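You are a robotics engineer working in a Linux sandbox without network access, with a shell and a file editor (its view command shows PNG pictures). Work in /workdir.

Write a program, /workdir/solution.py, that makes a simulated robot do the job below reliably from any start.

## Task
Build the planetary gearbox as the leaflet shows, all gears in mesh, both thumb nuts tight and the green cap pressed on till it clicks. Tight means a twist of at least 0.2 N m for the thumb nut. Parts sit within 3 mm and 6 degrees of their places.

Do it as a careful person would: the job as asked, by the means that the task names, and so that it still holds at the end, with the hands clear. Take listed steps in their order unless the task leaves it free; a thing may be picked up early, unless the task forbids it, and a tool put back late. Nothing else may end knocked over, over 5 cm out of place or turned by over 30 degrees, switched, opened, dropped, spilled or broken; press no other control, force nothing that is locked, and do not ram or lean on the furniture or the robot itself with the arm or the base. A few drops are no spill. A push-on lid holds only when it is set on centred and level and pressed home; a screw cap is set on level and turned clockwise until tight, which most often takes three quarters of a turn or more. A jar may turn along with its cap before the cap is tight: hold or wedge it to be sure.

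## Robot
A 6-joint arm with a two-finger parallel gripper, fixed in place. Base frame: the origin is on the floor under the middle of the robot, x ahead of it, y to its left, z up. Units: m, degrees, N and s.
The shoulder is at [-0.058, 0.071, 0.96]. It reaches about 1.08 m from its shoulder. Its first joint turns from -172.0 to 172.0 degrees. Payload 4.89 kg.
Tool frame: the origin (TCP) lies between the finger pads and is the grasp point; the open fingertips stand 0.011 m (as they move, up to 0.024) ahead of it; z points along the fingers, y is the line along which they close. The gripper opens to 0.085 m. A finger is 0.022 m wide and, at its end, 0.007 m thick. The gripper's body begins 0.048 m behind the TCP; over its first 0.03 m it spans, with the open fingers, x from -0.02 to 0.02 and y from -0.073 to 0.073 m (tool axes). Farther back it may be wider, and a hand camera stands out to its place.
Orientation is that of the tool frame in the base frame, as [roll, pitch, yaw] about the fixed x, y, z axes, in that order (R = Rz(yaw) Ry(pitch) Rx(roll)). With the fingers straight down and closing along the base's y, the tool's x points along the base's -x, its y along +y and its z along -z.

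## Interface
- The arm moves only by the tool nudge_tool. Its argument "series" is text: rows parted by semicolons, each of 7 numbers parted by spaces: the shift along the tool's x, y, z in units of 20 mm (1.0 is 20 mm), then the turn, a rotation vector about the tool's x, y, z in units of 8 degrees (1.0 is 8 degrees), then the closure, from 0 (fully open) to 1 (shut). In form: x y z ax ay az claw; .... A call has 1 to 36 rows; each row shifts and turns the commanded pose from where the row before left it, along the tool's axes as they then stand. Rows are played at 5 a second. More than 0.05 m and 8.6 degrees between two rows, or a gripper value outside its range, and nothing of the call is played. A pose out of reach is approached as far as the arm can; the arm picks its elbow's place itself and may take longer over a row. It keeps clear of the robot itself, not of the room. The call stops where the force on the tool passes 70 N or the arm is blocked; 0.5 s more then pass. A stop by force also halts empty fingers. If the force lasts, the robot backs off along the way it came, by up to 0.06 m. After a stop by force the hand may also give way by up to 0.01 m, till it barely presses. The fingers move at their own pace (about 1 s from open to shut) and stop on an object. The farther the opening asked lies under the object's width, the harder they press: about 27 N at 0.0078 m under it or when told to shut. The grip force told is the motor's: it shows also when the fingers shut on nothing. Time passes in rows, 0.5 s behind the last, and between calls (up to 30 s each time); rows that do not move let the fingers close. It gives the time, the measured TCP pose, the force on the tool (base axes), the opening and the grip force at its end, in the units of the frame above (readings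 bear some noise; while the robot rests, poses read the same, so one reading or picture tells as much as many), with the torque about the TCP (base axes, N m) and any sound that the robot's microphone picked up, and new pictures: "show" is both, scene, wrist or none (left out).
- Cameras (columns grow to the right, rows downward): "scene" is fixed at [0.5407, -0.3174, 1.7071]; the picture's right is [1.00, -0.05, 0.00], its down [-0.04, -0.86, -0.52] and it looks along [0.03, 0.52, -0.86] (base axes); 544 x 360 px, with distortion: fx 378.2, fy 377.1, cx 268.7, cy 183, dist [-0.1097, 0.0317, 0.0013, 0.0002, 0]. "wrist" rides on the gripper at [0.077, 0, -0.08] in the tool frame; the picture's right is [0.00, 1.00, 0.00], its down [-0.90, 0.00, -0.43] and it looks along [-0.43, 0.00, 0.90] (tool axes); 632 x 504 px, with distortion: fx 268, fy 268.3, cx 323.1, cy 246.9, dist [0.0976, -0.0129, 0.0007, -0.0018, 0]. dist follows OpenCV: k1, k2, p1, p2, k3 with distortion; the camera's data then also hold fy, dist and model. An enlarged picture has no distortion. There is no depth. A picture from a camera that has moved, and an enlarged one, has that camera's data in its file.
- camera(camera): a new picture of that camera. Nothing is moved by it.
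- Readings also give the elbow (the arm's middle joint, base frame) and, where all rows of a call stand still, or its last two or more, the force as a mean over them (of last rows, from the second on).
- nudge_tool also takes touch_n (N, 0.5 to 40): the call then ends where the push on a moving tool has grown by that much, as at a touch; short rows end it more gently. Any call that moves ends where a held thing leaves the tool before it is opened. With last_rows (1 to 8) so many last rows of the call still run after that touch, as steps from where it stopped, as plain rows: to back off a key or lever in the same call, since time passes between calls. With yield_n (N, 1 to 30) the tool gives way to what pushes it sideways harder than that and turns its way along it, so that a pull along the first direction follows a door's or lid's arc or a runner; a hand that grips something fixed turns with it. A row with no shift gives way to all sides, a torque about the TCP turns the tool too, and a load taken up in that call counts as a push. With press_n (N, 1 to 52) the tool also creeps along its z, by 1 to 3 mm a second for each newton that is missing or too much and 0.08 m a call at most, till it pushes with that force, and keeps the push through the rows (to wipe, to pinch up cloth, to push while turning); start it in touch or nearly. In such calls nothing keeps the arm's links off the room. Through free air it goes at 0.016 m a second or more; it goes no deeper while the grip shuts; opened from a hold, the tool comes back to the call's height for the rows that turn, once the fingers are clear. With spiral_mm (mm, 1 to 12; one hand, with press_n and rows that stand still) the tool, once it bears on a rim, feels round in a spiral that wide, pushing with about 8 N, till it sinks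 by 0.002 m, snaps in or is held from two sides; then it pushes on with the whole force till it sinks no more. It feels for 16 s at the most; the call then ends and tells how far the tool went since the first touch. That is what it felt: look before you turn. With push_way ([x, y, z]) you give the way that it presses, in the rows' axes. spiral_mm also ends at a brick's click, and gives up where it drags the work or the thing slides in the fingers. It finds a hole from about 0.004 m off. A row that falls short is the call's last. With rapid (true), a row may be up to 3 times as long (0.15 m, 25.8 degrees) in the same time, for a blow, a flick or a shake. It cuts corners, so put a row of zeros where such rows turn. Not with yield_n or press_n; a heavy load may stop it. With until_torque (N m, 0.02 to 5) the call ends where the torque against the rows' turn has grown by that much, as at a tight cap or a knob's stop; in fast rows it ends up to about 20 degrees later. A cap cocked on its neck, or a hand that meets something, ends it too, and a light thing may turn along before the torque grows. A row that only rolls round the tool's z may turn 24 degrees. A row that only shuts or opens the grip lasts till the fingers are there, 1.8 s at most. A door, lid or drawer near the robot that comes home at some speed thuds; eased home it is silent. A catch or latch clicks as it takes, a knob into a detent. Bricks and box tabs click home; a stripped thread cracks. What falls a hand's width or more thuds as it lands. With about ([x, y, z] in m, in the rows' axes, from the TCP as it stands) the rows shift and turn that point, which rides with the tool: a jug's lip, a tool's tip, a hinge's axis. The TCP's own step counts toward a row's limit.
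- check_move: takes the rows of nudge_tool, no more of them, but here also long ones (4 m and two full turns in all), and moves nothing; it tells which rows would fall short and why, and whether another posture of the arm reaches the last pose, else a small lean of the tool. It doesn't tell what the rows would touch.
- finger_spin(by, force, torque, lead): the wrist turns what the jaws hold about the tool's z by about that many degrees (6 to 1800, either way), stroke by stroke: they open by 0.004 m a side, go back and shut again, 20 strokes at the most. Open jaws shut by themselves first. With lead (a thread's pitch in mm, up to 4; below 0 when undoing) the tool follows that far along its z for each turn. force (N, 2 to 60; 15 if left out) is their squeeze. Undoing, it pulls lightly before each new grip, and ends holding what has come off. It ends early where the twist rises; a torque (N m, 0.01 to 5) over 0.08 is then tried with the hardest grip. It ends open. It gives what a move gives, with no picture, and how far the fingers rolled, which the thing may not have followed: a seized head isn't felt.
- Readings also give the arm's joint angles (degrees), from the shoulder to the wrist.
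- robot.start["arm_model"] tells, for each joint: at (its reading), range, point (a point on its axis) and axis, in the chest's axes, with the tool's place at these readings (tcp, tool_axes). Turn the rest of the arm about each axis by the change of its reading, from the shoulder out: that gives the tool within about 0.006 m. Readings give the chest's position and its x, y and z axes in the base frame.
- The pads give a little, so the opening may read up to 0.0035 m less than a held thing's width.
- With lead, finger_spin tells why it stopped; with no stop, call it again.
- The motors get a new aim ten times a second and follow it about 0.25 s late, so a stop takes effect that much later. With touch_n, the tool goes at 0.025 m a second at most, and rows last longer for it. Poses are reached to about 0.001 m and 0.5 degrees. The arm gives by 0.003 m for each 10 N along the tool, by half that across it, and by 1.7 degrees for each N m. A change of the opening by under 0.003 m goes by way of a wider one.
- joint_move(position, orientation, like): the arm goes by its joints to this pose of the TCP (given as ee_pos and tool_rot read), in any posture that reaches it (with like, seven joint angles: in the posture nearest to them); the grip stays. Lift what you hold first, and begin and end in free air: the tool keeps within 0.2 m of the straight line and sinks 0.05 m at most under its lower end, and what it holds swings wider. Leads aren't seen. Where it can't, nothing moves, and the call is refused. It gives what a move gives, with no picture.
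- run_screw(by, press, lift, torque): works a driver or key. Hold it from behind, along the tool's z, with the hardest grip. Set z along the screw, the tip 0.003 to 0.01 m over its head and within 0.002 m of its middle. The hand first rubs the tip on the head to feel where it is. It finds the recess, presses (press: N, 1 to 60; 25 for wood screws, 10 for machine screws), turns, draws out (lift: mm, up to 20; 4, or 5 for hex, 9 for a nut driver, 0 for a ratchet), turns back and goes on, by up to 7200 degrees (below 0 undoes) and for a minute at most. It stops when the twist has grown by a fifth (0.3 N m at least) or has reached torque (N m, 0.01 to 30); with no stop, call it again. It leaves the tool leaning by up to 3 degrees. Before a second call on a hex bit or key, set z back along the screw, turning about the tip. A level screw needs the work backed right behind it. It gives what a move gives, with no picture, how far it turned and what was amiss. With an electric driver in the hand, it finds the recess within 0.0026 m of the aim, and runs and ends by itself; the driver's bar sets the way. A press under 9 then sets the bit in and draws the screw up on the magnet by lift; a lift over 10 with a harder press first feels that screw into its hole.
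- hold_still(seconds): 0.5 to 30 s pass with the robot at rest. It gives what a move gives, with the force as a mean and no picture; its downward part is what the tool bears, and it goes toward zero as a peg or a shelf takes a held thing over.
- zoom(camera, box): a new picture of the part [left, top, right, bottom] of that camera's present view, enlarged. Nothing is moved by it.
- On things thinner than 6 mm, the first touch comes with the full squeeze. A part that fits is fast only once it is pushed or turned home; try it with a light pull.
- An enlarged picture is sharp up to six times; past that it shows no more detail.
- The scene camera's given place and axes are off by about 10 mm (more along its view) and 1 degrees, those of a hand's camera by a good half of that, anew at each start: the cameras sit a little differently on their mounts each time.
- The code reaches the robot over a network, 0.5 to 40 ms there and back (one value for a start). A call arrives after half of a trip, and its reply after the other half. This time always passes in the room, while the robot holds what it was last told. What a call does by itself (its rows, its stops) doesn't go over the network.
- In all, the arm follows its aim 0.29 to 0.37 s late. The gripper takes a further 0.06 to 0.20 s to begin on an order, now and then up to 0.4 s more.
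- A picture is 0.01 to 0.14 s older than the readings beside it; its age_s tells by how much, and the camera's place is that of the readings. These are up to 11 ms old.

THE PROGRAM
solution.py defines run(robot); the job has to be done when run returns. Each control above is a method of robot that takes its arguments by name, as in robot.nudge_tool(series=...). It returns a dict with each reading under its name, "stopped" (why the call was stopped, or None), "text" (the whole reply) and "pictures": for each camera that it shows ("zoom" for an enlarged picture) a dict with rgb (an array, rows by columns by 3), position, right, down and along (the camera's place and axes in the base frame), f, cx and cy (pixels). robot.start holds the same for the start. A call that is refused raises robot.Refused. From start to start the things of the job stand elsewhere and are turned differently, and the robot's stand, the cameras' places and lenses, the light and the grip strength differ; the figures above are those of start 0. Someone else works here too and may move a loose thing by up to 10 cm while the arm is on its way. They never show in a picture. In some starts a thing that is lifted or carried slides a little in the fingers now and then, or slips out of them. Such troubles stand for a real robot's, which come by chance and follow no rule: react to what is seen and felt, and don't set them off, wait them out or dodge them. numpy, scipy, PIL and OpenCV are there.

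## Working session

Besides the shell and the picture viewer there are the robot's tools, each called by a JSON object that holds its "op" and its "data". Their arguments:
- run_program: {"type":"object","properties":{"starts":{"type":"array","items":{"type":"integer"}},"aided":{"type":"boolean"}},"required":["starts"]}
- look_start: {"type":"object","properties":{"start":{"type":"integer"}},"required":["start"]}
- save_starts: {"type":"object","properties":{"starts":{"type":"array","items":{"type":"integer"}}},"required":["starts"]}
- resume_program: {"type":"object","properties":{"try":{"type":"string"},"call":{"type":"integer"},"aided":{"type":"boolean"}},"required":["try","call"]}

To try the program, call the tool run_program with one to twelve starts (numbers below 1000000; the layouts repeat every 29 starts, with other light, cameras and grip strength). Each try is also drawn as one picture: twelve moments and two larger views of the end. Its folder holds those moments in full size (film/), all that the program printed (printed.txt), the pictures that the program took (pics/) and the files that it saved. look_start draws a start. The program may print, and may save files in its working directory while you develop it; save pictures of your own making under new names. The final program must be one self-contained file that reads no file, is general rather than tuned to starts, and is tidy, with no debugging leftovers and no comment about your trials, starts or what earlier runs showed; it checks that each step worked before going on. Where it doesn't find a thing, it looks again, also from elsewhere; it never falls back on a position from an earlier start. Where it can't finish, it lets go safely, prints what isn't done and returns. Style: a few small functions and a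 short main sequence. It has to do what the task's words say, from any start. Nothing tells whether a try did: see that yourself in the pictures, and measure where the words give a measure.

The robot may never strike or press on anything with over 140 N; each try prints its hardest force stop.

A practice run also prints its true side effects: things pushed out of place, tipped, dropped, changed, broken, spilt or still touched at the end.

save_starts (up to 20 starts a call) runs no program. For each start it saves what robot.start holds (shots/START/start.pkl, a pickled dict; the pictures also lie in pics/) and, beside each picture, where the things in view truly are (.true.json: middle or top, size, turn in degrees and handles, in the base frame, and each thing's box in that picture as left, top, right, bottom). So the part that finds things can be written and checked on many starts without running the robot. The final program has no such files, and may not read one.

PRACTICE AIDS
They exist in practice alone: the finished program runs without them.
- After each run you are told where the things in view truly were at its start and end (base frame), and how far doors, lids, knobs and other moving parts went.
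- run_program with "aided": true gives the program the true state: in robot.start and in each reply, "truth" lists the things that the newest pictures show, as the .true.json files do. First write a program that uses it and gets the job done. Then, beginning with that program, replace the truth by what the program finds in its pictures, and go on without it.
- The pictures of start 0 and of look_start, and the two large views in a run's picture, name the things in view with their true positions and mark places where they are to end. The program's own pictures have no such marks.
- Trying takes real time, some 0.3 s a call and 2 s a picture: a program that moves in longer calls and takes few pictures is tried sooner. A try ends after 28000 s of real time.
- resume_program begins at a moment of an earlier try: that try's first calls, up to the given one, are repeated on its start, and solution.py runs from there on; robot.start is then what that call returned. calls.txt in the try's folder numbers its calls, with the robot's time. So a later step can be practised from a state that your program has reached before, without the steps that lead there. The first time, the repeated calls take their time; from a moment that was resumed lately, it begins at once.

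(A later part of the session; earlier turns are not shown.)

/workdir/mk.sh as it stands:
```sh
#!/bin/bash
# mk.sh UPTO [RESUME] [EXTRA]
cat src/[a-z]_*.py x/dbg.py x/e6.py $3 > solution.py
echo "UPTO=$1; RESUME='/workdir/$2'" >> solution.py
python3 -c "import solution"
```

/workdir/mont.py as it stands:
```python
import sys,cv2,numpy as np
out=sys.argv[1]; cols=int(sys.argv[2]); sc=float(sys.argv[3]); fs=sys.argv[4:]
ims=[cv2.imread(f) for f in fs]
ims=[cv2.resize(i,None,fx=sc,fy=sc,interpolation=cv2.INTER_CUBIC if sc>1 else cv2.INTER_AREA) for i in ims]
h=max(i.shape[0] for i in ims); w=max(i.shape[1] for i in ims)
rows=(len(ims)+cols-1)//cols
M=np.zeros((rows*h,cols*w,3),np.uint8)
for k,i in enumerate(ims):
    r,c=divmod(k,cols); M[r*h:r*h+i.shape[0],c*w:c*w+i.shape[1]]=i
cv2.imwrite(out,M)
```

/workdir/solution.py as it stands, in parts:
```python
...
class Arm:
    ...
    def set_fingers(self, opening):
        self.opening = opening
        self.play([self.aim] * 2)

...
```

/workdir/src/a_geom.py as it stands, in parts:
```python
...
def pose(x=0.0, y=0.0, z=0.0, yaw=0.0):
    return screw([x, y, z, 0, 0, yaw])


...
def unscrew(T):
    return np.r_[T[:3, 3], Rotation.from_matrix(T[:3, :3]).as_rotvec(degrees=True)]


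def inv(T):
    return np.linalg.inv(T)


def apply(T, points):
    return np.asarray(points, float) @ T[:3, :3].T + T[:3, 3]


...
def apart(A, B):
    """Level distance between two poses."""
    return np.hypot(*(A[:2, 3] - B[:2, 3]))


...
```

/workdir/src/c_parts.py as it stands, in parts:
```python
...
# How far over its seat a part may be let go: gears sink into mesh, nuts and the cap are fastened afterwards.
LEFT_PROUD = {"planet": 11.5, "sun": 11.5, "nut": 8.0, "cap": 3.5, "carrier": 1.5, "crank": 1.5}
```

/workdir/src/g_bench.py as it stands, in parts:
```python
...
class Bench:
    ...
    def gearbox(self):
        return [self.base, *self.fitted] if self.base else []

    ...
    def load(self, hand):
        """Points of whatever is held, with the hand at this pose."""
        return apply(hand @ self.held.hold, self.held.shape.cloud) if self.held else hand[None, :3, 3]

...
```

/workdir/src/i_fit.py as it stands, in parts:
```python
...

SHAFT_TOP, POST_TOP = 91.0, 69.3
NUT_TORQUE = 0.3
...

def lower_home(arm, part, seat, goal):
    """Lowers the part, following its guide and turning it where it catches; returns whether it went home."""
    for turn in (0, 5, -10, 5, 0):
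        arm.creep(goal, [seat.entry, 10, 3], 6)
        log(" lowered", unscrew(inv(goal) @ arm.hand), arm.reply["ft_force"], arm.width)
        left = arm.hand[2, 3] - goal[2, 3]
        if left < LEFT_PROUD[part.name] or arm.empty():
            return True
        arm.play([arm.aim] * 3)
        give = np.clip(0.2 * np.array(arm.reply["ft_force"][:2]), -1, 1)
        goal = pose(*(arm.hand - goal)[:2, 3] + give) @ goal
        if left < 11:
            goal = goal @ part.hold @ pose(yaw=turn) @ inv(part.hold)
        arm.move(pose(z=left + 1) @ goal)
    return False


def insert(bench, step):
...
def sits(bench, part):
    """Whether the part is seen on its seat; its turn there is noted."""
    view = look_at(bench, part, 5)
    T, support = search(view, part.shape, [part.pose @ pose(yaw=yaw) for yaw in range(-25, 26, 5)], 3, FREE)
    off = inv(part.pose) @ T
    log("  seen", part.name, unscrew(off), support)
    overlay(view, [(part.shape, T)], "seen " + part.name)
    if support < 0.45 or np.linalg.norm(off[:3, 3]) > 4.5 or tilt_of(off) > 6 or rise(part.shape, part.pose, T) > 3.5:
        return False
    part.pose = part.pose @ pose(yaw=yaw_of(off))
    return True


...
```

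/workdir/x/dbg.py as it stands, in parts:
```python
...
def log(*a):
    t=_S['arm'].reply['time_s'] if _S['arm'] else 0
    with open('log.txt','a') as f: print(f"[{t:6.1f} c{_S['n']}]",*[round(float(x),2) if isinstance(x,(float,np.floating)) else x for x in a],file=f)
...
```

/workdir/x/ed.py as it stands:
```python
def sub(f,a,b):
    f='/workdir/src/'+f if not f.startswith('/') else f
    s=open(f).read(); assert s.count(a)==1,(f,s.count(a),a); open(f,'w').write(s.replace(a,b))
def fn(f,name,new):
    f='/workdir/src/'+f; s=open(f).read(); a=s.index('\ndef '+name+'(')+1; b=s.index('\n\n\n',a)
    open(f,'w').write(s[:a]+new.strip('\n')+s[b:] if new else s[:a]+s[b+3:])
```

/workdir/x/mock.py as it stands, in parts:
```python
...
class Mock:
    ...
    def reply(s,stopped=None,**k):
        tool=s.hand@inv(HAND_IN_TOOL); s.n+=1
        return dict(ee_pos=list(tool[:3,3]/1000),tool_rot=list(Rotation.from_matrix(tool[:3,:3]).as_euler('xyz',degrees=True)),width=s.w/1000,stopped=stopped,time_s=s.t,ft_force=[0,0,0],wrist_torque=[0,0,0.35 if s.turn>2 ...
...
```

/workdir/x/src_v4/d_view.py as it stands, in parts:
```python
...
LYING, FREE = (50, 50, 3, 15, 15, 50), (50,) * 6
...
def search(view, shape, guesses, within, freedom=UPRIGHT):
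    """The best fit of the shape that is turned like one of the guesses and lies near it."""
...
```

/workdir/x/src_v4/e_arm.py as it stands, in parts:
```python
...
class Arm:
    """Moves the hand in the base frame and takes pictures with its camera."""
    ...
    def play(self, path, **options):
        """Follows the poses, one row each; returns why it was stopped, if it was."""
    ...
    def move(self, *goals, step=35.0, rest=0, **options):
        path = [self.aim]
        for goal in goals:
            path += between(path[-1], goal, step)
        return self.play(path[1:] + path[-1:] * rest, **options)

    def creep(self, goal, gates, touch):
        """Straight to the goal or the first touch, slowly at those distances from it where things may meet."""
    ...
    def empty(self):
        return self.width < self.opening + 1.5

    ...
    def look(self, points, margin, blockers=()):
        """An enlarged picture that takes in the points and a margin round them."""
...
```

```bash
cd /workdir && cat > /tmp/e.py <<'EOF'
exec(open('/workdir/x/ed.py').read())
fn('i_fit.py','lower_home','''
def lower_home(arm, part, seat, goal):
    """Lowers the part, following its guide and trying other turns where it catches; returns whether it went home."""
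    for turn in (0, 7, -14, 21, 0):
        arm.creep(goal, [seat.entry, 10, 3], 6)
        log(" lowered", unscrew(inv(goal) @ arm.hand), arm.reply["ft_force"], arm.width)
        left = arm.hand[2, 3] - goal[2, 3]
        if left < LEFT_PROUD[part.name] or arm.empty():
            return True
        arm.play([arm.aim] * 3)
        give = np.clip(0.2 * np.array(arm.reply["ft_force"][:2]), -1, 1)
        caught = goal = pose(*(arm.hand - goal)[:2, 3] + give) @ goal
        if left < OUT_OF_MESH:
            goal = caught @ part.hold @ pose(yaw=turn) @ inv(part.hold)
        arm.move(*(pose(z=max(left + 1, OUT_OF_MESH)) @ hand for hand in (caught, goal)), step=3)
    return False
''')
sub('i_fit.py','SHAFT_TOP, POST_TOP = 91.0, 69.3','SHAFT_TOP, POST_TOP, OUT_OF_MESH = 91.0, 69.3, 12.0')
sub('c_parts.py','"planet": 11.5, "sun": 11.5','"planet": 4.5, "sun": 4.5')
sub('i_fit.py','''    T, support = search(view, part.shape, [part.pose @ pose(yaw=yaw) for yaw in range(-25, 26, 5)], 3, FREE)
''','''    guesses = [part.pose @ pose(0, 0, z, yaw) for z in (0, 9) for yaw in range(-20, 21, 5)]
    T, support = search(view, part.shape, guesses, 3, FREE)
''')
sub('i_fit.py','if support < 0.45 or np.linalg','if support < 0.5 or np.linalg')
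EOF
python3 /tmp/e.py; python3 x/stats.py 031 | head -14; grep -h "seen ring" runs/031_*/log.txt | awk '{print $NF}' | sort -n | head -8 | xargs; grep -E "^ *18[3-6]\b" runs/030_start32/calls.txt | cut -c1-900
```

```text
carrier16        exam 0.73/0.76  2nd 0.73/0.73  hold 0.68/0.70  there 0.49/0.69  base 0.68/0.77  seen 0.77/0.78
short spacer12   exam 0.85/0.95  2nd 0.02/0.95  hold 0.90/0.90  there 0.58/0.61  base 0.69/0.78  seen 0.93/0.96
ring23           exam 0.81/0.86  2nd 0.63/0.73  hold 0.88/0.91  there 0.77/0.80  base 0.68/0.79  seen 0.29/0.83
planet24         exam 0.74/0.85  2nd 0.76/0.84  hold 0.81/0.84  there 0.48/0.68  base 0.66/0.73  seen 0.83/0.85  carr 0.43/0.79
sun24            exam 0.61/0.77  2nd 0.84/0.86  hold 0.85/0.87  there 0.50/0.67  base 0.65/0.74  carr 0.41/0.84
carrier45        exam 0.64/0.73  2nd 0.66/0.72  hold 0.72/0.73  there 0.43/0.61  base 0.66/0.76  seen 0.77/0.78  carr 0.79/0.83
long spacer34    exam 0.85/0.90  2nd 0.78/0.88  hold 0.92/0.94  there 0.45/0.66  base 0.66/0.72  seen 0.79/0.86  carr 0.77/0.80
ring52           exam 0.79/0.85  2nd 0.71/0.77  hold 0.89/0.92  there 0.67/0.71  base 0.67/0.78  seen 0.76/0.79
planet53         exam 0.67/0.83  2nd 0.75/0.83  hold 0.82/0.85  there 0.53/0.70  base 0.66/0.76  seen 0.83/0.85  carr 0.50/0.79
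sun53            exam 0.62/0.76  2nd 0.83/0.87  hold 0.82/0.86  there 0.51/0.63  base 0.67/0.73  carr 0.40/0.85
nut63            exam 0.53/0.72  2nd 0.71/0.74  hold 0.75/0.80  there 0.49/0.60  base 0.68/0.77  carr 0.70/0.80
crank74          exam 0.71/0.82  2nd 0.61/0.68  hold 0.65/0.70  there 0.63/0.72  base 0.73/0.79  seen 0.75/0.76  carr 0.81/0.84
cap83            exam 0.82/0.87  2nd 0.80/0.90  hold 0.89/0.90  there 0.65/0.71  base 0.70/0.78  carr 0.82/0.89
start10 c157 planet24 seen planet [-0.37 1.21 -0.93 -0.03 -0.02 0.07] 0.84
0.29 0.34 0.76 0.76 0.77 0.77 0.77 0.77
183 361.9 s nudge_tool
184 364.0 s nudge_tool
185 366.1 s nudge_tool
186 368.1 s nudge_toolException ignored on flushing sys.stdout:
BrokenPipeError: [Errno 32] Broken pipe
```

```bash
cd /workdir && grep "seen carrier" runs/031_*/log.txt | sed 's/  */ /g' | awk '{print $NF, $0}' | sort -n | head -14 | cut -c1-150; f=$(grep "seen carrier" runs/031_*/log.txt | sed 's/  */ /g' | awk '{print $NF, $0}' | sort -n | head -6 | sed -E 's/^[0-9.]+ (runs[^ ]*)log.txt:.* c([0-9]+)\].*/\1o0\2_seen_carrier.jpg/'); python3 mont.py v/m.png 3 0.8 $f
```

```text
0.41 runs/031_start7/log.txt:[ 474.5 c283] seen carrier [-0.18 -0.53 1.48 -2.48 0.04 -0.08] 0.41
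0.42 runs/031_start10/log.txt:[ 404.3 c238] seen carrier [ 0.09 -0.27 0.11 0.2 0.11 0.09] 0.42
0.43 runs/031_start28/log.txt:[ 358.0 c214] seen carrier [ 0.67 -0.5 -0.94 -0.55 -0.68 -0.03] 0.43
0.45 runs/031_start10/log.txt:[ 827.0 c489] seen carrier [ 0.46 0.42 0.24 0.83 -0.38 -0.46] 0.45
0.45 runs/031_start25/log.txt:[ 431.2 c258] seen carrier [ 0.03 0.02 -0.26 0.48 0.17 -0.33] 0.45
0.46 runs/031_start7/log.txt:[1043.2 c630] seen carrier [-0.19 0.22 0.42 0.65 1.15 0.03] 0.46
0.47 runs/031_start28/log.txt:[ 744.4 c478] seen carrier [-0.44 -0.12 1.01 -0.06 1.08 0.22] 0.47
0.5 runs/031_start7/log.txt:[ 945.4 c569] seen carrier [-0.25 -0.06 0.13 0.42 0.77 -0.38] 0.5
0.53 runs/031_start7/log.txt:[ 849.4 c511] seen carrier [-0.87 -0.02 0.71 0.24 0.95 -1.11] 0.53
0.56 runs/031_start25/log.txt:[ 853.6 c513] seen carrier [ 0.86 -0.11 0.11 0.12 -0.7 0.3 ] 0.56
0.58 runs/031_start25/log.txt:[ 718.5 c431] seen carrier [ 0.64 0.44 -0.55 0.38 0.02 -1.51] 0.58
0.59 runs/031_start28/log.txt:[ 410.8 c253] seen carrier [ 0.17 -0.11 -0.2 -0.69 -1.21 -0.35] 0.59
0.63 runs/031_start10/log.txt:[ 787.7 c461] seen carrier [ 0.58 0.27 0.83 0.93 -0.35 -1.39] 0.63
0.63 runs/031_start28/log.txt:[ 706.4 c450] seen carrier [-0.38 0.11 1.46 0.34 1.37 1.41] 0.63
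```

View /workdir/v/m.png

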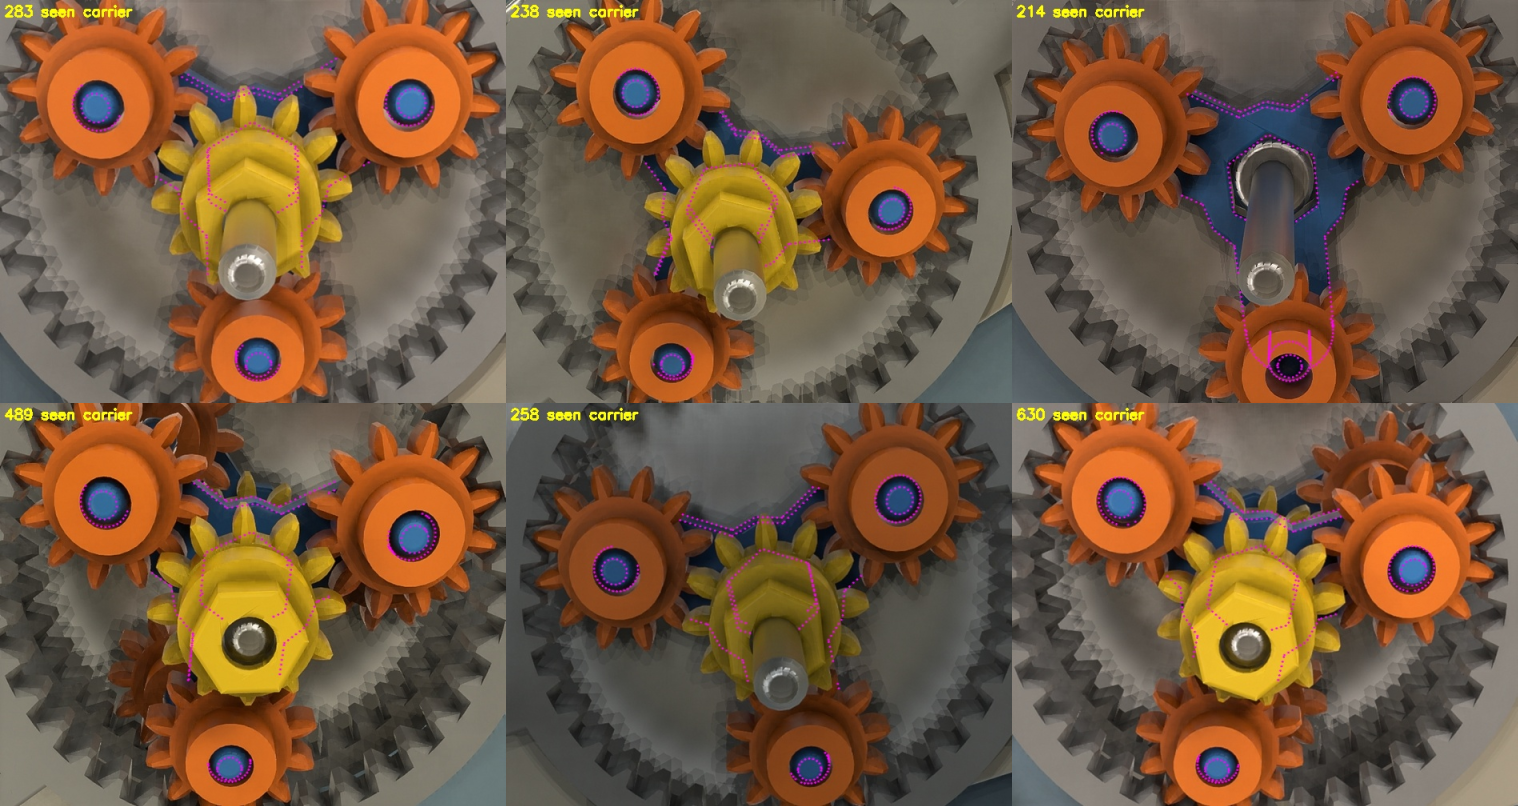

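```bash
cd /workdir && cat > /tmp/e.py <<'EOF'
exec(open('/workdir/x/ed.py').read())
fn('g_bench.py','look_at','''
def look_at(bench, part, margin):
    """A picture of the part that knows what else is in the way."""
    if bench.held:
        bench.held.pose = bench.arm.hand @ bench.held.hold
    known = bench.gearbox() + [other for other in bench.loose if other.support == 1]
    others = [(other.shape, other.pose) for other in known if other is not part and apart(other.pose, part.pose) < 200]
    return bench.arm.look(apply(part.pose, part.shape.corners), margin, others)
''')
EOF
python3 /tmp/e.py
cat > x/x10.py <<'EOF'
def run(robot):
    st=_pk.load(open('/workdir/runs/030_start32/state6.pkl','rb')); robot.start.setdefault('pictures',{})['wrist']=st['lens']
    a=Arm(robot); a.opening=12.5; print(a.hand[:3,3],a.width)
    here=a.hand[:3,3].copy()
    print(a.move(pose(z=100)@a.aim))
    for k in range(12):
        r=robot.camera(camera='scene')
        p=min((t for t in r['truth'] if t['name']=='planet gear'),key=lambda t:np.linalg.norm(1000*np.array(t['centre'])-here))
        print(r.get('time_s'),p['centre'],p.get('tilt'),r.get('width'),r.get('heard'))
        _tm.sleep(0.05)
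EOF
./mk.sh 20 none x/x10.py
```

```text
(no output)
```

{"op": "resume_program", "data": {"try": "030_start32", "call": 184, "aided": true}}

```text
start 32: the program ran to its end; ended at 367 s after 13 calls; force stops 0; side effects: none; picture: runs/032_start32/film.png
truly, at the start (base frame, m): gearbox base middle [0.564, 0.294, 0.785], turned -42.0 degrees; planet carrier middle [0.341, 0.589, 0.758], turned -45.0 degrees; short spacer middle [0.451, 0.672, 0.745], turned -100.0 degrees; short spacer middle [0.624, 0.369, 0.745], turned -150.0 degrees; ring gear middle [0.38, 0.419, 0.749], turned -32.0 degrees; planet gear middle [0.319, 0.279, 0.754], turned -174.0 degrees; planet gear middle [0.494, 0.646, 0.75], turned -146.0 degrees; planet gear middle [0.423, 0.192, 0.75], turned -101.0 degrees; sun gear middle [0.212, 0.318, 0.754], turned -104.0 degrees; planet carrier middle [0.857, 0.073, 0.758], turned -45.0 degrees; long spacer middle [0.878, -0.092, 0.749], turned -148.0 degrees; long spacer middle [0.677, -0.054, 0.753], turned -45.0 degrees; ring gear middle [0.746, 0.163, 0.749], turned -45.0 degrees; planet gear middle [0.589, 0.005, 0.754], turned -30.0 degrees; planet gear middle [0.925, 0.158, 0.75], turned 34.0 degrees; planet gear middle [0.453, 0.115, 0.75], turned 17.0 degrees
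truly, at the end (base frame, m): gearbox base middle [0.564, 0.294, 0.785], turned -42.0 degrees; planet carrier middle [0.341, 0.589, 0.758], turned -45.0 degrees; short spacer middle [0.511, 0.341, 0.757], turned -122.0 degrees; ring gear middle [0.564, 0.294, 0.768], turned -42.0 degrees; planet gear middle [0.311, 0.402, 0.757], turned -40.0 degrees; planet gear middle [0.494, 0.646, 0.75], turned -146.0 degrees; planet gear middle [0.534, 0.301, 0.773], turned -116.0 degrees; sun gear middle [0.212, 0.318, 0.754], turned -104.0 degrees; planet carrier middle [0.569, 0.3, 0.769], turned -43.0 degrees; long spacer middle [0.878, -0.092, 0.749], turned -148.0 degrees; long spacer middle [0.677, -0.054, 0.753], turned -45.0 degrees; ring gear middle [0.746, 0.163, 0.749], turned -45.0 degrees; planet gear middle [0.589, 0.005, 0.754], turned -30.0 degrees; planet gear middle [0.925, 0.158, 0.75], turned 34.0 degrees; planet gear middle [0.572, 0.266, 0.773], turned -25.0 degrees; sun gear middle [0.709, 0.065, 0.758], turned -159.0 degrees
[319.58 280.43 757.3 ] 16.400000000000002
stopped in row 3: the held thing left the tool; the commanded pose is now the measured one
None [0.311, 0.402, 0.757] 134 None None
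None [0.311, 0.402, 0.757] 132 None None
None [0.311, 0.402, 0.757] 132 None None
None [0.311, 0.402, 0.757] 132 None None
None [0.311, 0.402, 0.757] 132 None None
None [0.311, 0.402, 0.757] 132 None None
None [0.311, 0.402, 0.757] 132 None None
None [0.311, 0.402, 0.757] 132 None None
None [0.311, 0.402, 0.757] 132 None None
None [0.311, 0.402, 0.757] 132 None None
None [0.311, 0.402, 0.757] 132 None None
None [0.311, 0.402, 0.757] 132 None None
```

```bash
cd /workdir && cat > x/x10.py <<'EOF'
def run(robot):
    q=open('/workdir/x/queue.txt').read().split('\n'); n=len(_gl.glob('/workdir/runs/0*_start32'))-N0
    opening,lift,side=map(float,q[n].split())
    st=_pk.load(open('/workdir/runs/030_start32/state6.pkl','rb')); robot.start.setdefault('pictures',{})['wrist']=st['lens']
    a=Arm(robot); a.opening=12.5
    if opening!=12.5: a.set_fingers(22); a.set_fingers(opening)
    print(n,q[n],a.width,a.reply['grip_force'],'hand x',a.hand[:2,0])
    here=a.hand[:3,3].copy()
    print(a.move(pose(z=lift)@a.aim,pose(side,0,lift)@a.aim,step=45,rest=2),a.hand[:3,3]-here,a.reply.get('heard'))
    for k in range(3):
        r=robot.camera(camera='scene')
        p=min((t for t in r['truth'] if t['name']=='planet gear'),key=lambda t:np.linalg.norm(1000*np.array(t['centre'])-here))
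        print(1000*np.array(p['centre'])-here,p.get('tilt'))
        robot.hold_still(seconds=0.5)
EOF
printf '14.3 100 150\n12.5 40 150\n14.3 40 150\n13.5 100 150\n0 100 150\n12.5 100 150\n' > x/queue.txt
./mk.sh 20 none x/x10.py; echo "N0=$(ls -d runs/0*_start32 | wc -l)" >> solution.py; tail -1 solution.py
```

```text
N0=2
```

{"op": "resume_program", "data": {"try": "030_start32", "call": 184, "aided": true}}

```text
start 32: the program ran to its end; ended at 369 s after 7 calls; force stops 0; side effects: gb planet00 is still touched; picture: runs/033_start32/film.png
truly, at the start (base frame, m): gearbox base middle [0.564, 0.294, 0.785], turned -42.0 degrees; planet carrier middle [0.341, 0.589, 0.758], turned -45.0 degrees; short spacer middle [0.451, 0.672, 0.745], turned -100.0 degrees; short spacer middle [0.624, 0.369, 0.745], turned -150.0 degrees; ring gear middle [0.38, 0.419, 0.749], turned -32.0 degrees; planet gear middle [0.319, 0.279, 0.754], turned -174.0 degrees; planet gear middle [0.494, 0.646, 0.75], turned -146.0 degrees; planet gear middle [0.423, 0.192, 0.75], turned -101.0 degrees; sun gear middle [0.212, 0.318, 0.754], turned -104.0 degrees; planet carrier middle [0.857, 0.073, 0.758], turned -45.0 degrees; long spacer middle [0.878, -0.092, 0.749], turned -148.0 degrees; long spacer middle [0.677, -0.054, 0.753], turned -45.0 degrees; ring gear middle [0.746, 0.163, 0.749], turned -45.0 degrees; planet gear middle [0.589, 0.005, 0.754], turned -30.0 degrees; planet gear middle [0.925, 0.158, 0.75], turned 34.0 degrees; planet gear middle [0.453, 0.115, 0.75], turned 17.0 degrees
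truly, at the end (base frame, m): gearbox base middle [0.564, 0.294, 0.785], turned -42.0 degrees; short spacer middle [0.511, 0.341, 0.757], turned -122.0 degrees; ring gear middle [0.564, 0.294, 0.768], turned -42.0 degrees; planet gear middle [0.467, 0.277, 0.792], turned -174.0 degrees; planet gear middle [0.534, 0.301, 0.773], turned -116.0 degrees; sun gear middle [0.212, 0.318, 0.754], turned -104.0 degrees; planet carrier middle [0.569, 0.3, 0.769], turned -43.0 degrees; long spacer middle [0.878, -0.092, 0.749], turned -148.0 degrees; long spacer middle [0.677, -0.054, 0.753], turned -45.0 degrees; ring gear middle [0.746, 0.163, 0.749], turned -45.0 degrees; planet gear middle [0.589, 0.005, 0.754], turned -30.0 degrees; planet gear middle [0.925, 0.158, 0.75], turned 34.0 degrees; planet gear middle [0.572, 0.266, 0.773], turned -25.0 degrees; sun gear middle [0.709, 0.065, 0.758], turned -159.0 degrees; hand crank middle [0.2, 0.556, 0.755], turned -129.0 degrees; thumb nut middle [0.48, 0.169, 0.747], turned 75.0 degrees
1 12.5 40 150 16.400000000000002 12.0 hand x [-0.93 -0.36]
None [148.2  -3.6  37.2] None
[147.42  -3.43  33.7 ] 0
[147.42  -3.43  34.7 ] 0
[147.42  -3.43  34.7 ] 0
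```

```bash
cd /workdir && printf 'x\nx\n14.3 100 150\n13.5 100 150\n0 100 150\n14.8 100 150\n12.5 100 150\n' > x/queue.txt
```

```text
(no output)
```

{"op": "resume_program", "data": {"try": "030_start32", "call": 184, "aided": true}}

```text
start 32: the program ran to its end; ended at 373 s after 9 calls; force stops 0; side effects: gb planet00 is still touched; picture: runs/034_start32/film.png
truly, at the start (base frame, m): gearbox base middle [0.564, 0.294, 0.785], turned -42.0 degrees; planet carrier middle [0.341, 0.589, 0.758], turned -45.0 degrees; short spacer middle [0.451, 0.672, 0.745], turned -100.0 degrees; short spacer middle [0.624, 0.369, 0.745], turned -150.0 degrees; ring gear middle [0.38, 0.419, 0.749], turned -32.0 degrees; planet gear middle [0.319, 0.279, 0.754], turned -174.0 degrees; planet gear middle [0.494, 0.646, 0.75], turned -146.0 degrees; planet gear middle [0.423, 0.192, 0.75], turned -101.0 degrees; sun gear middle [0.212, 0.318, 0.754], turned -104.0 degrees; planet carrier middle [0.857, 0.073, 0.758], turned -45.0 degrees; long spacer middle [0.878, -0.092, 0.749], turned -148.0 degrees; long spacer middle [0.677, -0.054, 0.753], turned -45.0 degrees; ring gear middle [0.746, 0.163, 0.749], turned -45.0 degrees; planet gear middle [0.589, 0.005, 0.754], turned -30.0 degrees; planet gear middle [0.925, 0.158, 0.75], turned 34.0 degrees; planet gear middle [0.453, 0.115, 0.75], turned 17.0 degrees
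truly, at the end (base frame, m): gearbox base middle [0.564, 0.294, 0.785], turned -42.0 degrees; short spacer middle [0.615, 0.247, 0.757], turned -103.0 degrees; short spacer middle [0.511, 0.341, 0.757], turned -122.0 degrees; ring gear middle [0.564, 0.294, 0.768], turned -42.0 degrees; planet gear middle [0.467, 0.278, 0.853], turned -175.0 degrees; planet gear middle [0.494, 0.646, 0.75], turned -146.0 degrees; planet gear middle [0.534, 0.301, 0.773], turned -116.0 degrees; sun gear middle [0.212, 0.318, 0.754], turned -104.0 degrees; planet carrier middle [0.569, 0.3, 0.769], turned -43.0 degrees; long spacer middle [0.878, -0.092, 0.749], turned -148.0 degrees; long spacer middle [0.677, -0.054, 0.753], turned -45.0 degrees; ring gear middle [0.746, 0.163, 0.749], turned -45.0 degrees; planet gear middle [0.589, 0.005, 0.754], turned -30.0 degrees; planet gear middle [0.925, 0.158, 0.75], turned 34.0 degrees; planet gear middle [0.572, 0.266, 0.773], turned -25.0 degrees; sun gear middle [0.709, 0.065, 0.758], turned -159.0 degrees
2 14.3 100 150 16.400000000000002 7.2 hand x [-0.93 -0.36]
None [148.1  -1.6  99.2] None
[147.42  -2.43  95.7 ] 0
[147.42  -2.43  95.7 ] 0
[147.42  -2.43  95.7 ] 0
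```

{"op": "resume_program", "data": {"try": "030_start32", "call": 184, "aided": true}}

```text
start 32: the program ran to its end; ended at 373 s after 9 calls; force stops 0; side effects: gb planet00 is still touched; picture: runs/035_start32/film.png
truly, at the start (base frame, m): gearbox base middle [0.564, 0.294, 0.785], turned -42.0 degrees; planet carrier middle [0.341, 0.589, 0.758], turned -45.0 degrees; short spacer middle [0.451, 0.672, 0.745], turned -100.0 degrees; short spacer middle [0.624, 0.369, 0.745], turned -150.0 degrees; ring gear middle [0.38, 0.419, 0.749], turned -32.0 degrees; planet gear middle [0.319, 0.279, 0.754], turned -174.0 degrees; planet gear middle [0.494, 0.646, 0.75], turned -146.0 degrees; planet gear middle [0.423, 0.192, 0.75], turned -101.0 degrees; sun gear middle [0.212, 0.318, 0.754], turned -104.0 degrees; planet carrier middle [0.857, 0.073, 0.758], turned -45.0 degrees; long spacer middle [0.878, -0.092, 0.749], turned -148.0 degrees; long spacer middle [0.677, -0.054, 0.753], turned -45.0 degrees; ring gear middle [0.746, 0.163, 0.749], turned -45.0 degrees; planet gear middle [0.589, 0.005, 0.754], turned -30.0 degrees; planet gear middle [0.925, 0.158, 0.75], turned 34.0 degrees; planet gear middle [0.453, 0.115, 0.75], turned 17.0 degrees
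truly, at the end (base frame, m): gearbox base middle [0.564, 0.294, 0.785], turned -42.0 degrees; short spacer middle [0.615, 0.247, 0.757], turned -103.0 degrees; short spacer middle [0.511, 0.341, 0.757], turned -122.0 degrees; ring gear middle [0.564, 0.294, 0.768], turned -42.0 degrees; planet gear middle [0.467, 0.278, 0.853], turned -175.0 degrees; planet gear middle [0.494, 0.646, 0.75], turned -146.0 degrees; planet gear middle [0.534, 0.301, 0.773], turned -116.0 degrees; sun gear middle [0.212, 0.318, 0.754], turned -104.0 degrees; planet carrier middle [0.569, 0.3, 0.769], turned -43.0 degrees; long spacer middle [0.878, -0.092, 0.749], turned -148.0 degrees; long spacer middle [0.677, -0.054, 0.753], turned -45.0 degrees; ring gear middle [0.746, 0.163, 0.749], turned -45.0 degrees; planet gear middle [0.589, 0.005, 0.754], turned -30.0 degrees; planet gear middle [0.925, 0.158, 0.75], turned 34.0 degrees; planet gear middle [0.572, 0.266, 0.773], turned -25.0 degrees; sun gear middle [0.709, 0.065, 0.758], turned -159.0 degrees
3 13.5 100 150 16.400000000000002 9.6 hand x [-0.93 -0.36]
None [148.1  -1.6  99.2] None
[147.42  -2.43  95.7 ] 0
[147.42  -2.43  95.7 ] 0
[147.42  -2.43  95.7 ] 0
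```

{"op": "resume_program", "data": {"try": "030_start32", "call": 184, "aided": true}}

```text
start 32: the program ran to its end; ended at 372 s after 9 calls; force stops 0; side effects: gb planet00 is still touched; picture: runs/036_start32/film.png
truly, at the start (base frame, m): gearbox base middle [0.564, 0.294, 0.785], turned -42.0 degrees; planet carrier middle [0.341, 0.589, 0.758], turned -45.0 degrees; short spacer middle [0.451, 0.672, 0.745], turned -100.0 degrees; short spacer middle [0.624, 0.369, 0.745], turned -150.0 degrees; ring gear middle [0.38, 0.419, 0.749], turned -32.0 degrees; planet gear middle [0.319, 0.279, 0.754], turned -174.0 degrees; planet gear middle [0.494, 0.646, 0.75], turned -146.0 degrees; planet gear middle [0.423, 0.192, 0.75], turned -101.0 degrees; sun gear middle [0.212, 0.318, 0.754], turned -104.0 degrees; planet carrier middle [0.857, 0.073, 0.758], turned -45.0 degrees; long spacer middle [0.878, -0.092, 0.749], turned -148.0 degrees; long spacer middle [0.677, -0.054, 0.753], turned -45.0 degrees; ring gear middle [0.746, 0.163, 0.749], turned -45.0 degrees; planet gear middle [0.589, 0.005, 0.754], turned -30.0 degrees; planet gear middle [0.925, 0.158, 0.75], turned 34.0 degrees; planet gear middle [0.453, 0.115, 0.75], turned 17.0 degrees
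truly, at the end (base frame, m): gearbox base middle [0.564, 0.294, 0.785], turned -42.0 degrees; short spacer middle [0.615, 0.247, 0.757], turned -103.0 degrees; short spacer middle [0.511, 0.341, 0.757], turned -122.0 degrees; ring gear middle [0.564, 0.294, 0.768], turned -42.0 degrees; planet gear middle [0.467, 0.278, 0.853], turned -175.0 degrees; planet gear middle [0.494, 0.646, 0.75], turned -146.0 degrees; planet gear middle [0.534, 0.301, 0.773], turned -116.0 degrees; sun gear middle [0.212, 0.318, 0.754], turned -104.0 degrees; planet carrier middle [0.569, 0.3, 0.769], turned -43.0 degrees; long spacer middle [0.878, -0.092, 0.749], turned -148.0 degrees; long spacer middle [0.677, -0.054, 0.753], turned -45.0 degrees; ring gear middle [0.746, 0.163, 0.749], turned -45.0 degrees; planet gear middle [0.589, 0.005, 0.754], turned -30.0 degrees; planet gear middle [0.925, 0.158, 0.75], turned 34.0 degrees; planet gear middle [0.572, 0.266, 0.773], turned -25.0 degrees; sun gear middle [0.709, 0.065, 0.758], turned -159.0 degrees
4 0 100 150 16.400000000000002 25.1 hand x [-0.93 -0.36]
None [148.3  -1.8  99.2] None
[147.42  -2.43  95.7 ] 0
[147.42  -2.43  95.7 ] 0
[147.42  -2.43  95.7 ] 0
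```

{"op": "resume_program", "data": {"try": "030_start32", "call": 184, "aided": true}}

```text
start 32: the program ran to its end; ended at 372 s after 9 calls; force stops 0; side effects: gb planet00 is still touched; picture: runs/037_start32/film.png
truly, at the start (base frame, m): gearbox base middle [0.564, 0.294, 0.785], turned -42.0 degrees; planet carrier middle [0.341, 0.589, 0.758], turned -45.0 degrees; short spacer middle [0.451, 0.672, 0.745], turned -100.0 degrees; short spacer middle [0.624, 0.369, 0.745], turned -150.0 degrees; ring gear middle [0.38, 0.419, 0.749], turned -32.0 degrees; planet gear middle [0.319, 0.279, 0.754], turned -174.0 degrees; planet gear middle [0.494, 0.646, 0.75], turned -146.0 degrees; planet gear middle [0.423, 0.192, 0.75], turned -101.0 degrees; sun gear middle [0.212, 0.318, 0.754], turned -104.0 degrees; planet carrier middle [0.857, 0.073, 0.758], turned -45.0 degrees; long spacer middle [0.878, -0.092, 0.749], turned -148.0 degrees; long spacer middle [0.677, -0.054, 0.753], turned -45.0 degrees; ring gear middle [0.746, 0.163, 0.749], turned -45.0 degrees; planet gear middle [0.589, 0.005, 0.754], turned -30.0 degrees; planet gear middle [0.925, 0.158, 0.75], turned 34.0 degrees; planet gear middle [0.453, 0.115, 0.75], turned 17.0 degrees
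truly, at the end (base frame, m): gearbox base middle [0.564, 0.294, 0.785], turned -42.0 degrees; short spacer middle [0.615, 0.247, 0.757], turned -103.0 degrees; short spacer middle [0.511, 0.341, 0.757], turned -122.0 degrees; ring gear middle [0.564, 0.294, 0.768], turned -42.0 degrees; planet gear middle [0.467, 0.278, 0.853], turned -175.0 degrees; planet gear middle [0.494, 0.646, 0.75], turned -146.0 degrees; planet gear middle [0.534, 0.301, 0.773], turned -116.0 degrees; sun gear middle [0.212, 0.318, 0.754], turned -104.0 degrees; planet carrier middle [0.569, 0.3, 0.769], turned -43.0 degrees; long spacer middle [0.878, -0.092, 0.749], turned -148.0 degrees; long spacer middle [0.677, -0.054, 0.753], turned -45.0 degrees; ring gear middle [0.746, 0.163, 0.749], turned -45.0 degrees; planet gear middle [0.589, 0.005, 0.754], turned -30.0 degrees; planet gear middle [0.925, 0.158, 0.75], turned 34.0 degrees; planet gear middle [0.572, 0.266, 0.773], turned -25.0 degrees; sun gear middle [0.709, 0.065, 0.758], turned -159.0 degrees
5 14.8 100 150 16.400000000000002 3.5 hand x [-0.93 -0.36]
None [148.1  -1.6  99.2] None
[147.42  -2.43  95.7 ] 0
[147.42  -2.43  95.7 ] 0
[147.42  -2.43  95.7 ] 0
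```

```bash
cd /workdir && sed -i 's/    if opening!=12.5: a.set_fingers(22); a.set_fingers(opening)/    a.set_fingers(opening)/' x/x10.py && ./mk.sh 20 none x/x10.py; echo "N0=$(( $(ls -d runs/0*_start32 | wc -l) + 1 ))" >> solution.py; printf '14.3 100 150\n14.8 100 150\n0 100 150\n13.5 100 150\n11.5 100 150\n14.0 100 150\n' > x/queue.txt
```

```text
(no output)
```

{"op": "resume_program", "data": {"try": "030_start32", "call": 183, "aided": true}}

```text
start 32: the program ran to its end; ended at 368 s after 8 calls; force stops 0; side effects: none; picture: runs/038_start32/film.png
truly, at the start (base frame, m): gearbox base middle [0.564, 0.294, 0.785], turned -42.0 degrees; planet carrier middle [0.341, 0.589, 0.758], turned -45.0 degrees; short spacer middle [0.451, 0.672, 0.745], turned -100.0 degrees; short spacer middle [0.624, 0.369, 0.745], turned -150.0 degrees; ring gear middle [0.38, 0.419, 0.749], turned -32.0 degrees; planet gear middle [0.319, 0.279, 0.754], turned -174.0 degrees; planet gear middle [0.494, 0.646, 0.75], turned -146.0 degrees; planet gear middle [0.423, 0.192, 0.75], turned -101.0 degrees; sun gear middle [0.212, 0.318, 0.754], turned -104.0 degrees; planet carrier middle [0.857, 0.073, 0.758], turned -45.0 degrees; long spacer middle [0.878, -0.092, 0.749], turned -148.0 degrees; long spacer middle [0.677, -0.054, 0.753], turned -45.0 degrees; ring gear middle [0.746, 0.163, 0.749], turned -45.0 degrees; planet gear middle [0.589, 0.005, 0.754], turned -30.0 degrees; planet gear middle [0.925, 0.158, 0.75], turned 34.0 degrees; planet gear middle [0.453, 0.115, 0.75], turned 17.0 degrees
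truly, at the end (base frame, m): gearbox base middle [0.564, 0.294, 0.785], turned -42.0 degrees; ring gear middle [0.564, 0.294, 0.768], turned -42.0 degrees; planet gear middle [0.332, 0.335, 0.754], turned 175.0 degrees; planet gear middle [0.494, 0.646, 0.75], turned -146.0 degrees; planet gear middle [0.534, 0.301, 0.773], turned -116.0 degrees; sun gear middle [0.212, 0.318, 0.754], turned -104.0 degrees; planet carrier middle [0.569, 0.3, 0.769], turned -43.0 degrees; long spacer middle [0.878, -0.092, 0.749], turned -148.0 degrees; long spacer middle [0.677, -0.054, 0.753], turned -45.0 degrees; ring gear middle [0.746, 0.163, 0.749], turned -45.0 degrees; planet gear middle [0.589, 0.005, 0.754], turned -30.0 degrees; planet gear middle [0.925, 0.158, 0.75], turned 34.0 degrees; planet gear middle [0.572, 0.266, 0.773], turned -25.0 degrees; sun gear middle [0.709, 0.065, 0.758], turned -159.0 degrees; thumb nut middle [0.48, 0.169, 0.747], turned 75.0 degrees; thumb nut middle [0.594, 0.133, 0.751], turned 69.0 degrees
0 14.3 100 150 16.299999999999997 4.5 hand x [-0.93 -0.36]
stopped in row 8: the held thing left the tool; the commanded pose is now the measured one [106.97  -0.69  97.8 ] None
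[12.41 54.61 -3.3 ] 180
[12.41 54.61 -3.3 ] 180
[12.41 54.61 -3.3 ] 180
```

{"op": "resume_program", "data": {"try": "030_start32", "call": 183, "aided": true}}

```text
start 32: the program ran to its end; ended at 370 s after 8 calls; force stops 0; side effects: gb planet00 is still touched; picture: runs/039_start32/film.png
truly, at the start (base frame, m): gearbox base middle [0.564, 0.294, 0.785], turned -42.0 degrees; planet carrier middle [0.341, 0.589, 0.758], turned -45.0 degrees; short spacer middle [0.451, 0.672, 0.745], turned -100.0 degrees; short spacer middle [0.624, 0.369, 0.745], turned -150.0 degrees; ring gear middle [0.38, 0.419, 0.749], turned -32.0 degrees; planet gear middle [0.319, 0.279, 0.754], turned -174.0 degrees; planet gear middle [0.494, 0.646, 0.75], turned -146.0 degrees; planet gear middle [0.423, 0.192, 0.75], turned -101.0 degrees; sun gear middle [0.212, 0.318, 0.754], turned -104.0 degrees; planet carrier middle [0.857, 0.073, 0.758], turned -45.0 degrees; long spacer middle [0.878, -0.092, 0.749], turned -148.0 degrees; long spacer middle [0.677, -0.054, 0.753], turned -45.0 degrees; ring gear middle [0.746, 0.163, 0.749], turned -45.0 degrees; planet gear middle [0.589, 0.005, 0.754], turned -30.0 degrees; planet gear middle [0.925, 0.158, 0.75], turned 34.0 degrees; planet gear middle [0.453, 0.115, 0.75], turned 17.0 degrees
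truly, at the end (base frame, m): gearbox base middle [0.564, 0.294, 0.785], turned -42.0 degrees; short spacer middle [0.615, 0.247, 0.757], turned -103.0 degrees; short spacer middle [0.511, 0.341, 0.757], turned -122.0 degrees; ring gear middle [0.564, 0.294, 0.768], turned -42.0 degrees; planet gear middle [0.468, 0.279, 0.852], turned -174.0 degrees; planet gear middle [0.494, 0.646, 0.75], turned -146.0 degrees; planet gear middle [0.534, 0.301, 0.773], turned -116.0 degrees; sun gear middle [0.212, 0.318, 0.754], turned -104.0 degrees; planet carrier middle [0.569, 0.3, 0.769], turned -43.0 degrees; long spacer middle [0.878, -0.092, 0.749], turned -148.0 degrees; long spacer middle [0.677, -0.054, 0.753], turned -45.0 degrees; ring gear middle [0.746, 0.163, 0.749], turned -45.0 degrees; planet gear middle [0.589, 0.005, 0.754], turned -30.0 degrees; planet gear middle [0.925, 0.158, 0.75], turned 34.0 degrees; planet gear middle [0.572, 0.266, 0.773], turned -25.0 degrees; sun gear middle [0.709, 0.065, 0.758], turned -159.0 degrees
1 14.8 100 150 16.299999999999997 4.7 hand x [-0.93 -0.36]
None [149.7  -0.6  97.2] None
[148.42  -1.43  93.7 ] 0
[148.42  -1.43  94.7 ] 0
[148.42  -1.43  94.7 ] 0
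```

{"op": "resume_program", "data": {"try": "030_start32", "call": 183, "aided": true}}

```text
start 32: the program ran to its end; ended at 369 s after 8 calls; force stops 0; side effects: gb planet00 is still touched; picture: runs/040_start32/film.png
truly, at the start (base frame, m): gearbox base middle [0.564, 0.294, 0.785], turned -42.0 degrees; planet carrier middle [0.341, 0.589, 0.758], turned -45.0 degrees; short spacer middle [0.451, 0.672, 0.745], turned -100.0 degrees; short spacer middle [0.624, 0.369, 0.745], turned -150.0 degrees; ring gear middle [0.38, 0.419, 0.749], turned -32.0 degrees; planet gear middle [0.319, 0.279, 0.754], turned -174.0 degrees; planet gear middle [0.494, 0.646, 0.75], turned -146.0 degrees; planet gear middle [0.423, 0.192, 0.75], turned -101.0 degrees; sun gear middle [0.212, 0.318, 0.754], turned -104.0 degrees; planet carrier middle [0.857, 0.073, 0.758], turned -45.0 degrees; long spacer middle [0.878, -0.092, 0.749], turned -148.0 degrees; long spacer middle [0.677, -0.054, 0.753], turned -45.0 degrees; ring gear middle [0.746, 0.163, 0.749], turned -45.0 degrees; planet gear middle [0.589, 0.005, 0.754], turned -30.0 degrees; planet gear middle [0.925, 0.158, 0.75], turned 34.0 degrees; planet gear middle [0.453, 0.115, 0.75], turned 17.0 degrees
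truly, at the end (base frame, m): gearbox base middle [0.564, 0.294, 0.785], turned -42.0 degrees; short spacer middle [0.615, 0.247, 0.757], turned -103.0 degrees; short spacer middle [0.511, 0.341, 0.757], turned -122.0 degrees; ring gear middle [0.564, 0.294, 0.768], turned -42.0 degrees; planet gear middle [0.468, 0.279, 0.852], turned -175.0 degrees; planet gear middle [0.494, 0.646, 0.75], turned -146.0 degrees; planet gear middle [0.534, 0.301, 0.773], turned -116.0 degrees; sun gear middle [0.212, 0.318, 0.754], turned -104.0 degrees; planet carrier middle [0.569, 0.3, 0.769], turned -43.0 degrees; long spacer middle [0.878, -0.092, 0.749], turned -148.0 degrees; long spacer middle [0.677, -0.054, 0.753], turned -45.0 degrees; ring gear middle [0.746, 0.163, 0.749], turned -45.0 degrees; planet gear middle [0.589, 0.005, 0.754], turned -30.0 degrees; planet gear middle [0.925, 0.158, 0.75], turned 34.0 degrees; planet gear middle [0.572, 0.266, 0.773], turned -25.0 degrees; sun gear middle [0.709, 0.065, 0.758], turned -159.0 degrees
2 0 100 150 16.299999999999997 24.5 hand x [-0.93 -0.36]
None [149.6  -0.6  97.2] None
[148.41  -1.39  94.7 ] 0
[148.41  -1.39  94.7 ] 0
[148.41  -1.39  94.7 ] 0
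```

```bash
cd /workdir && ls && cat mk.sh && wc -l src/*.py && cat x/x9.py
```

```text
lg.sh
mk.sh
mont.py
pics
runs
shots
solution.py
src
start0
v
x
#!/bin/bash
# mk.sh UPTO [RESUME] [EXTRA]
cat src/[a-z]_*.py x/dbg.py x/e6.py $3 > solution.py
echo "UPTO=$1; RESUME='/workdir/$2'" >> solution.py
python3 -c "import solution"
   81 src/a_geom.py
   94 src/b_shape.py
   79 src/c_parts.py
  168 src/d_view.py
  200 src/e_arm.py
  139 src/f_find.py
  212 src/g_bench.py
  228 src/h_take.py
  263 src/i_fit.py
   58 src/j_main.py
 1522 total
_plain_line_up=line_up
def prepare(bench,k):
    _S['rng']=np.random.default_rng(int(abs(bench.base.pose[0,3])*1000)); _S['seen']=set()
    return k
def line_up(bench,step):
    k=len(bench.fitted); a=bench.arm; rng=_S['rng']; p=bench.held
    seat,goal=_plain_line_up(bench,step)
    if k not in _S['seen'] and p.name in ('planet','sun','carrier','crank'):
        _S['seen'].add(k)
        yaw=rng.uniform(3,15 if p.name in('planet','sun') else 7)*rng.choice([-1,1]); d=disc(rng.uniform(0,1.3),phase=rng.uniform(0,360))[0]
        goal=pose(*d)@goal@p.hold@pose(yaw=yaw)@inv(p.hold); a.settle(pose(z=seat.entry+2.5)@goal)
        log('######## OFFSET',p.name,yaw,d)
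    return seat,goal
```

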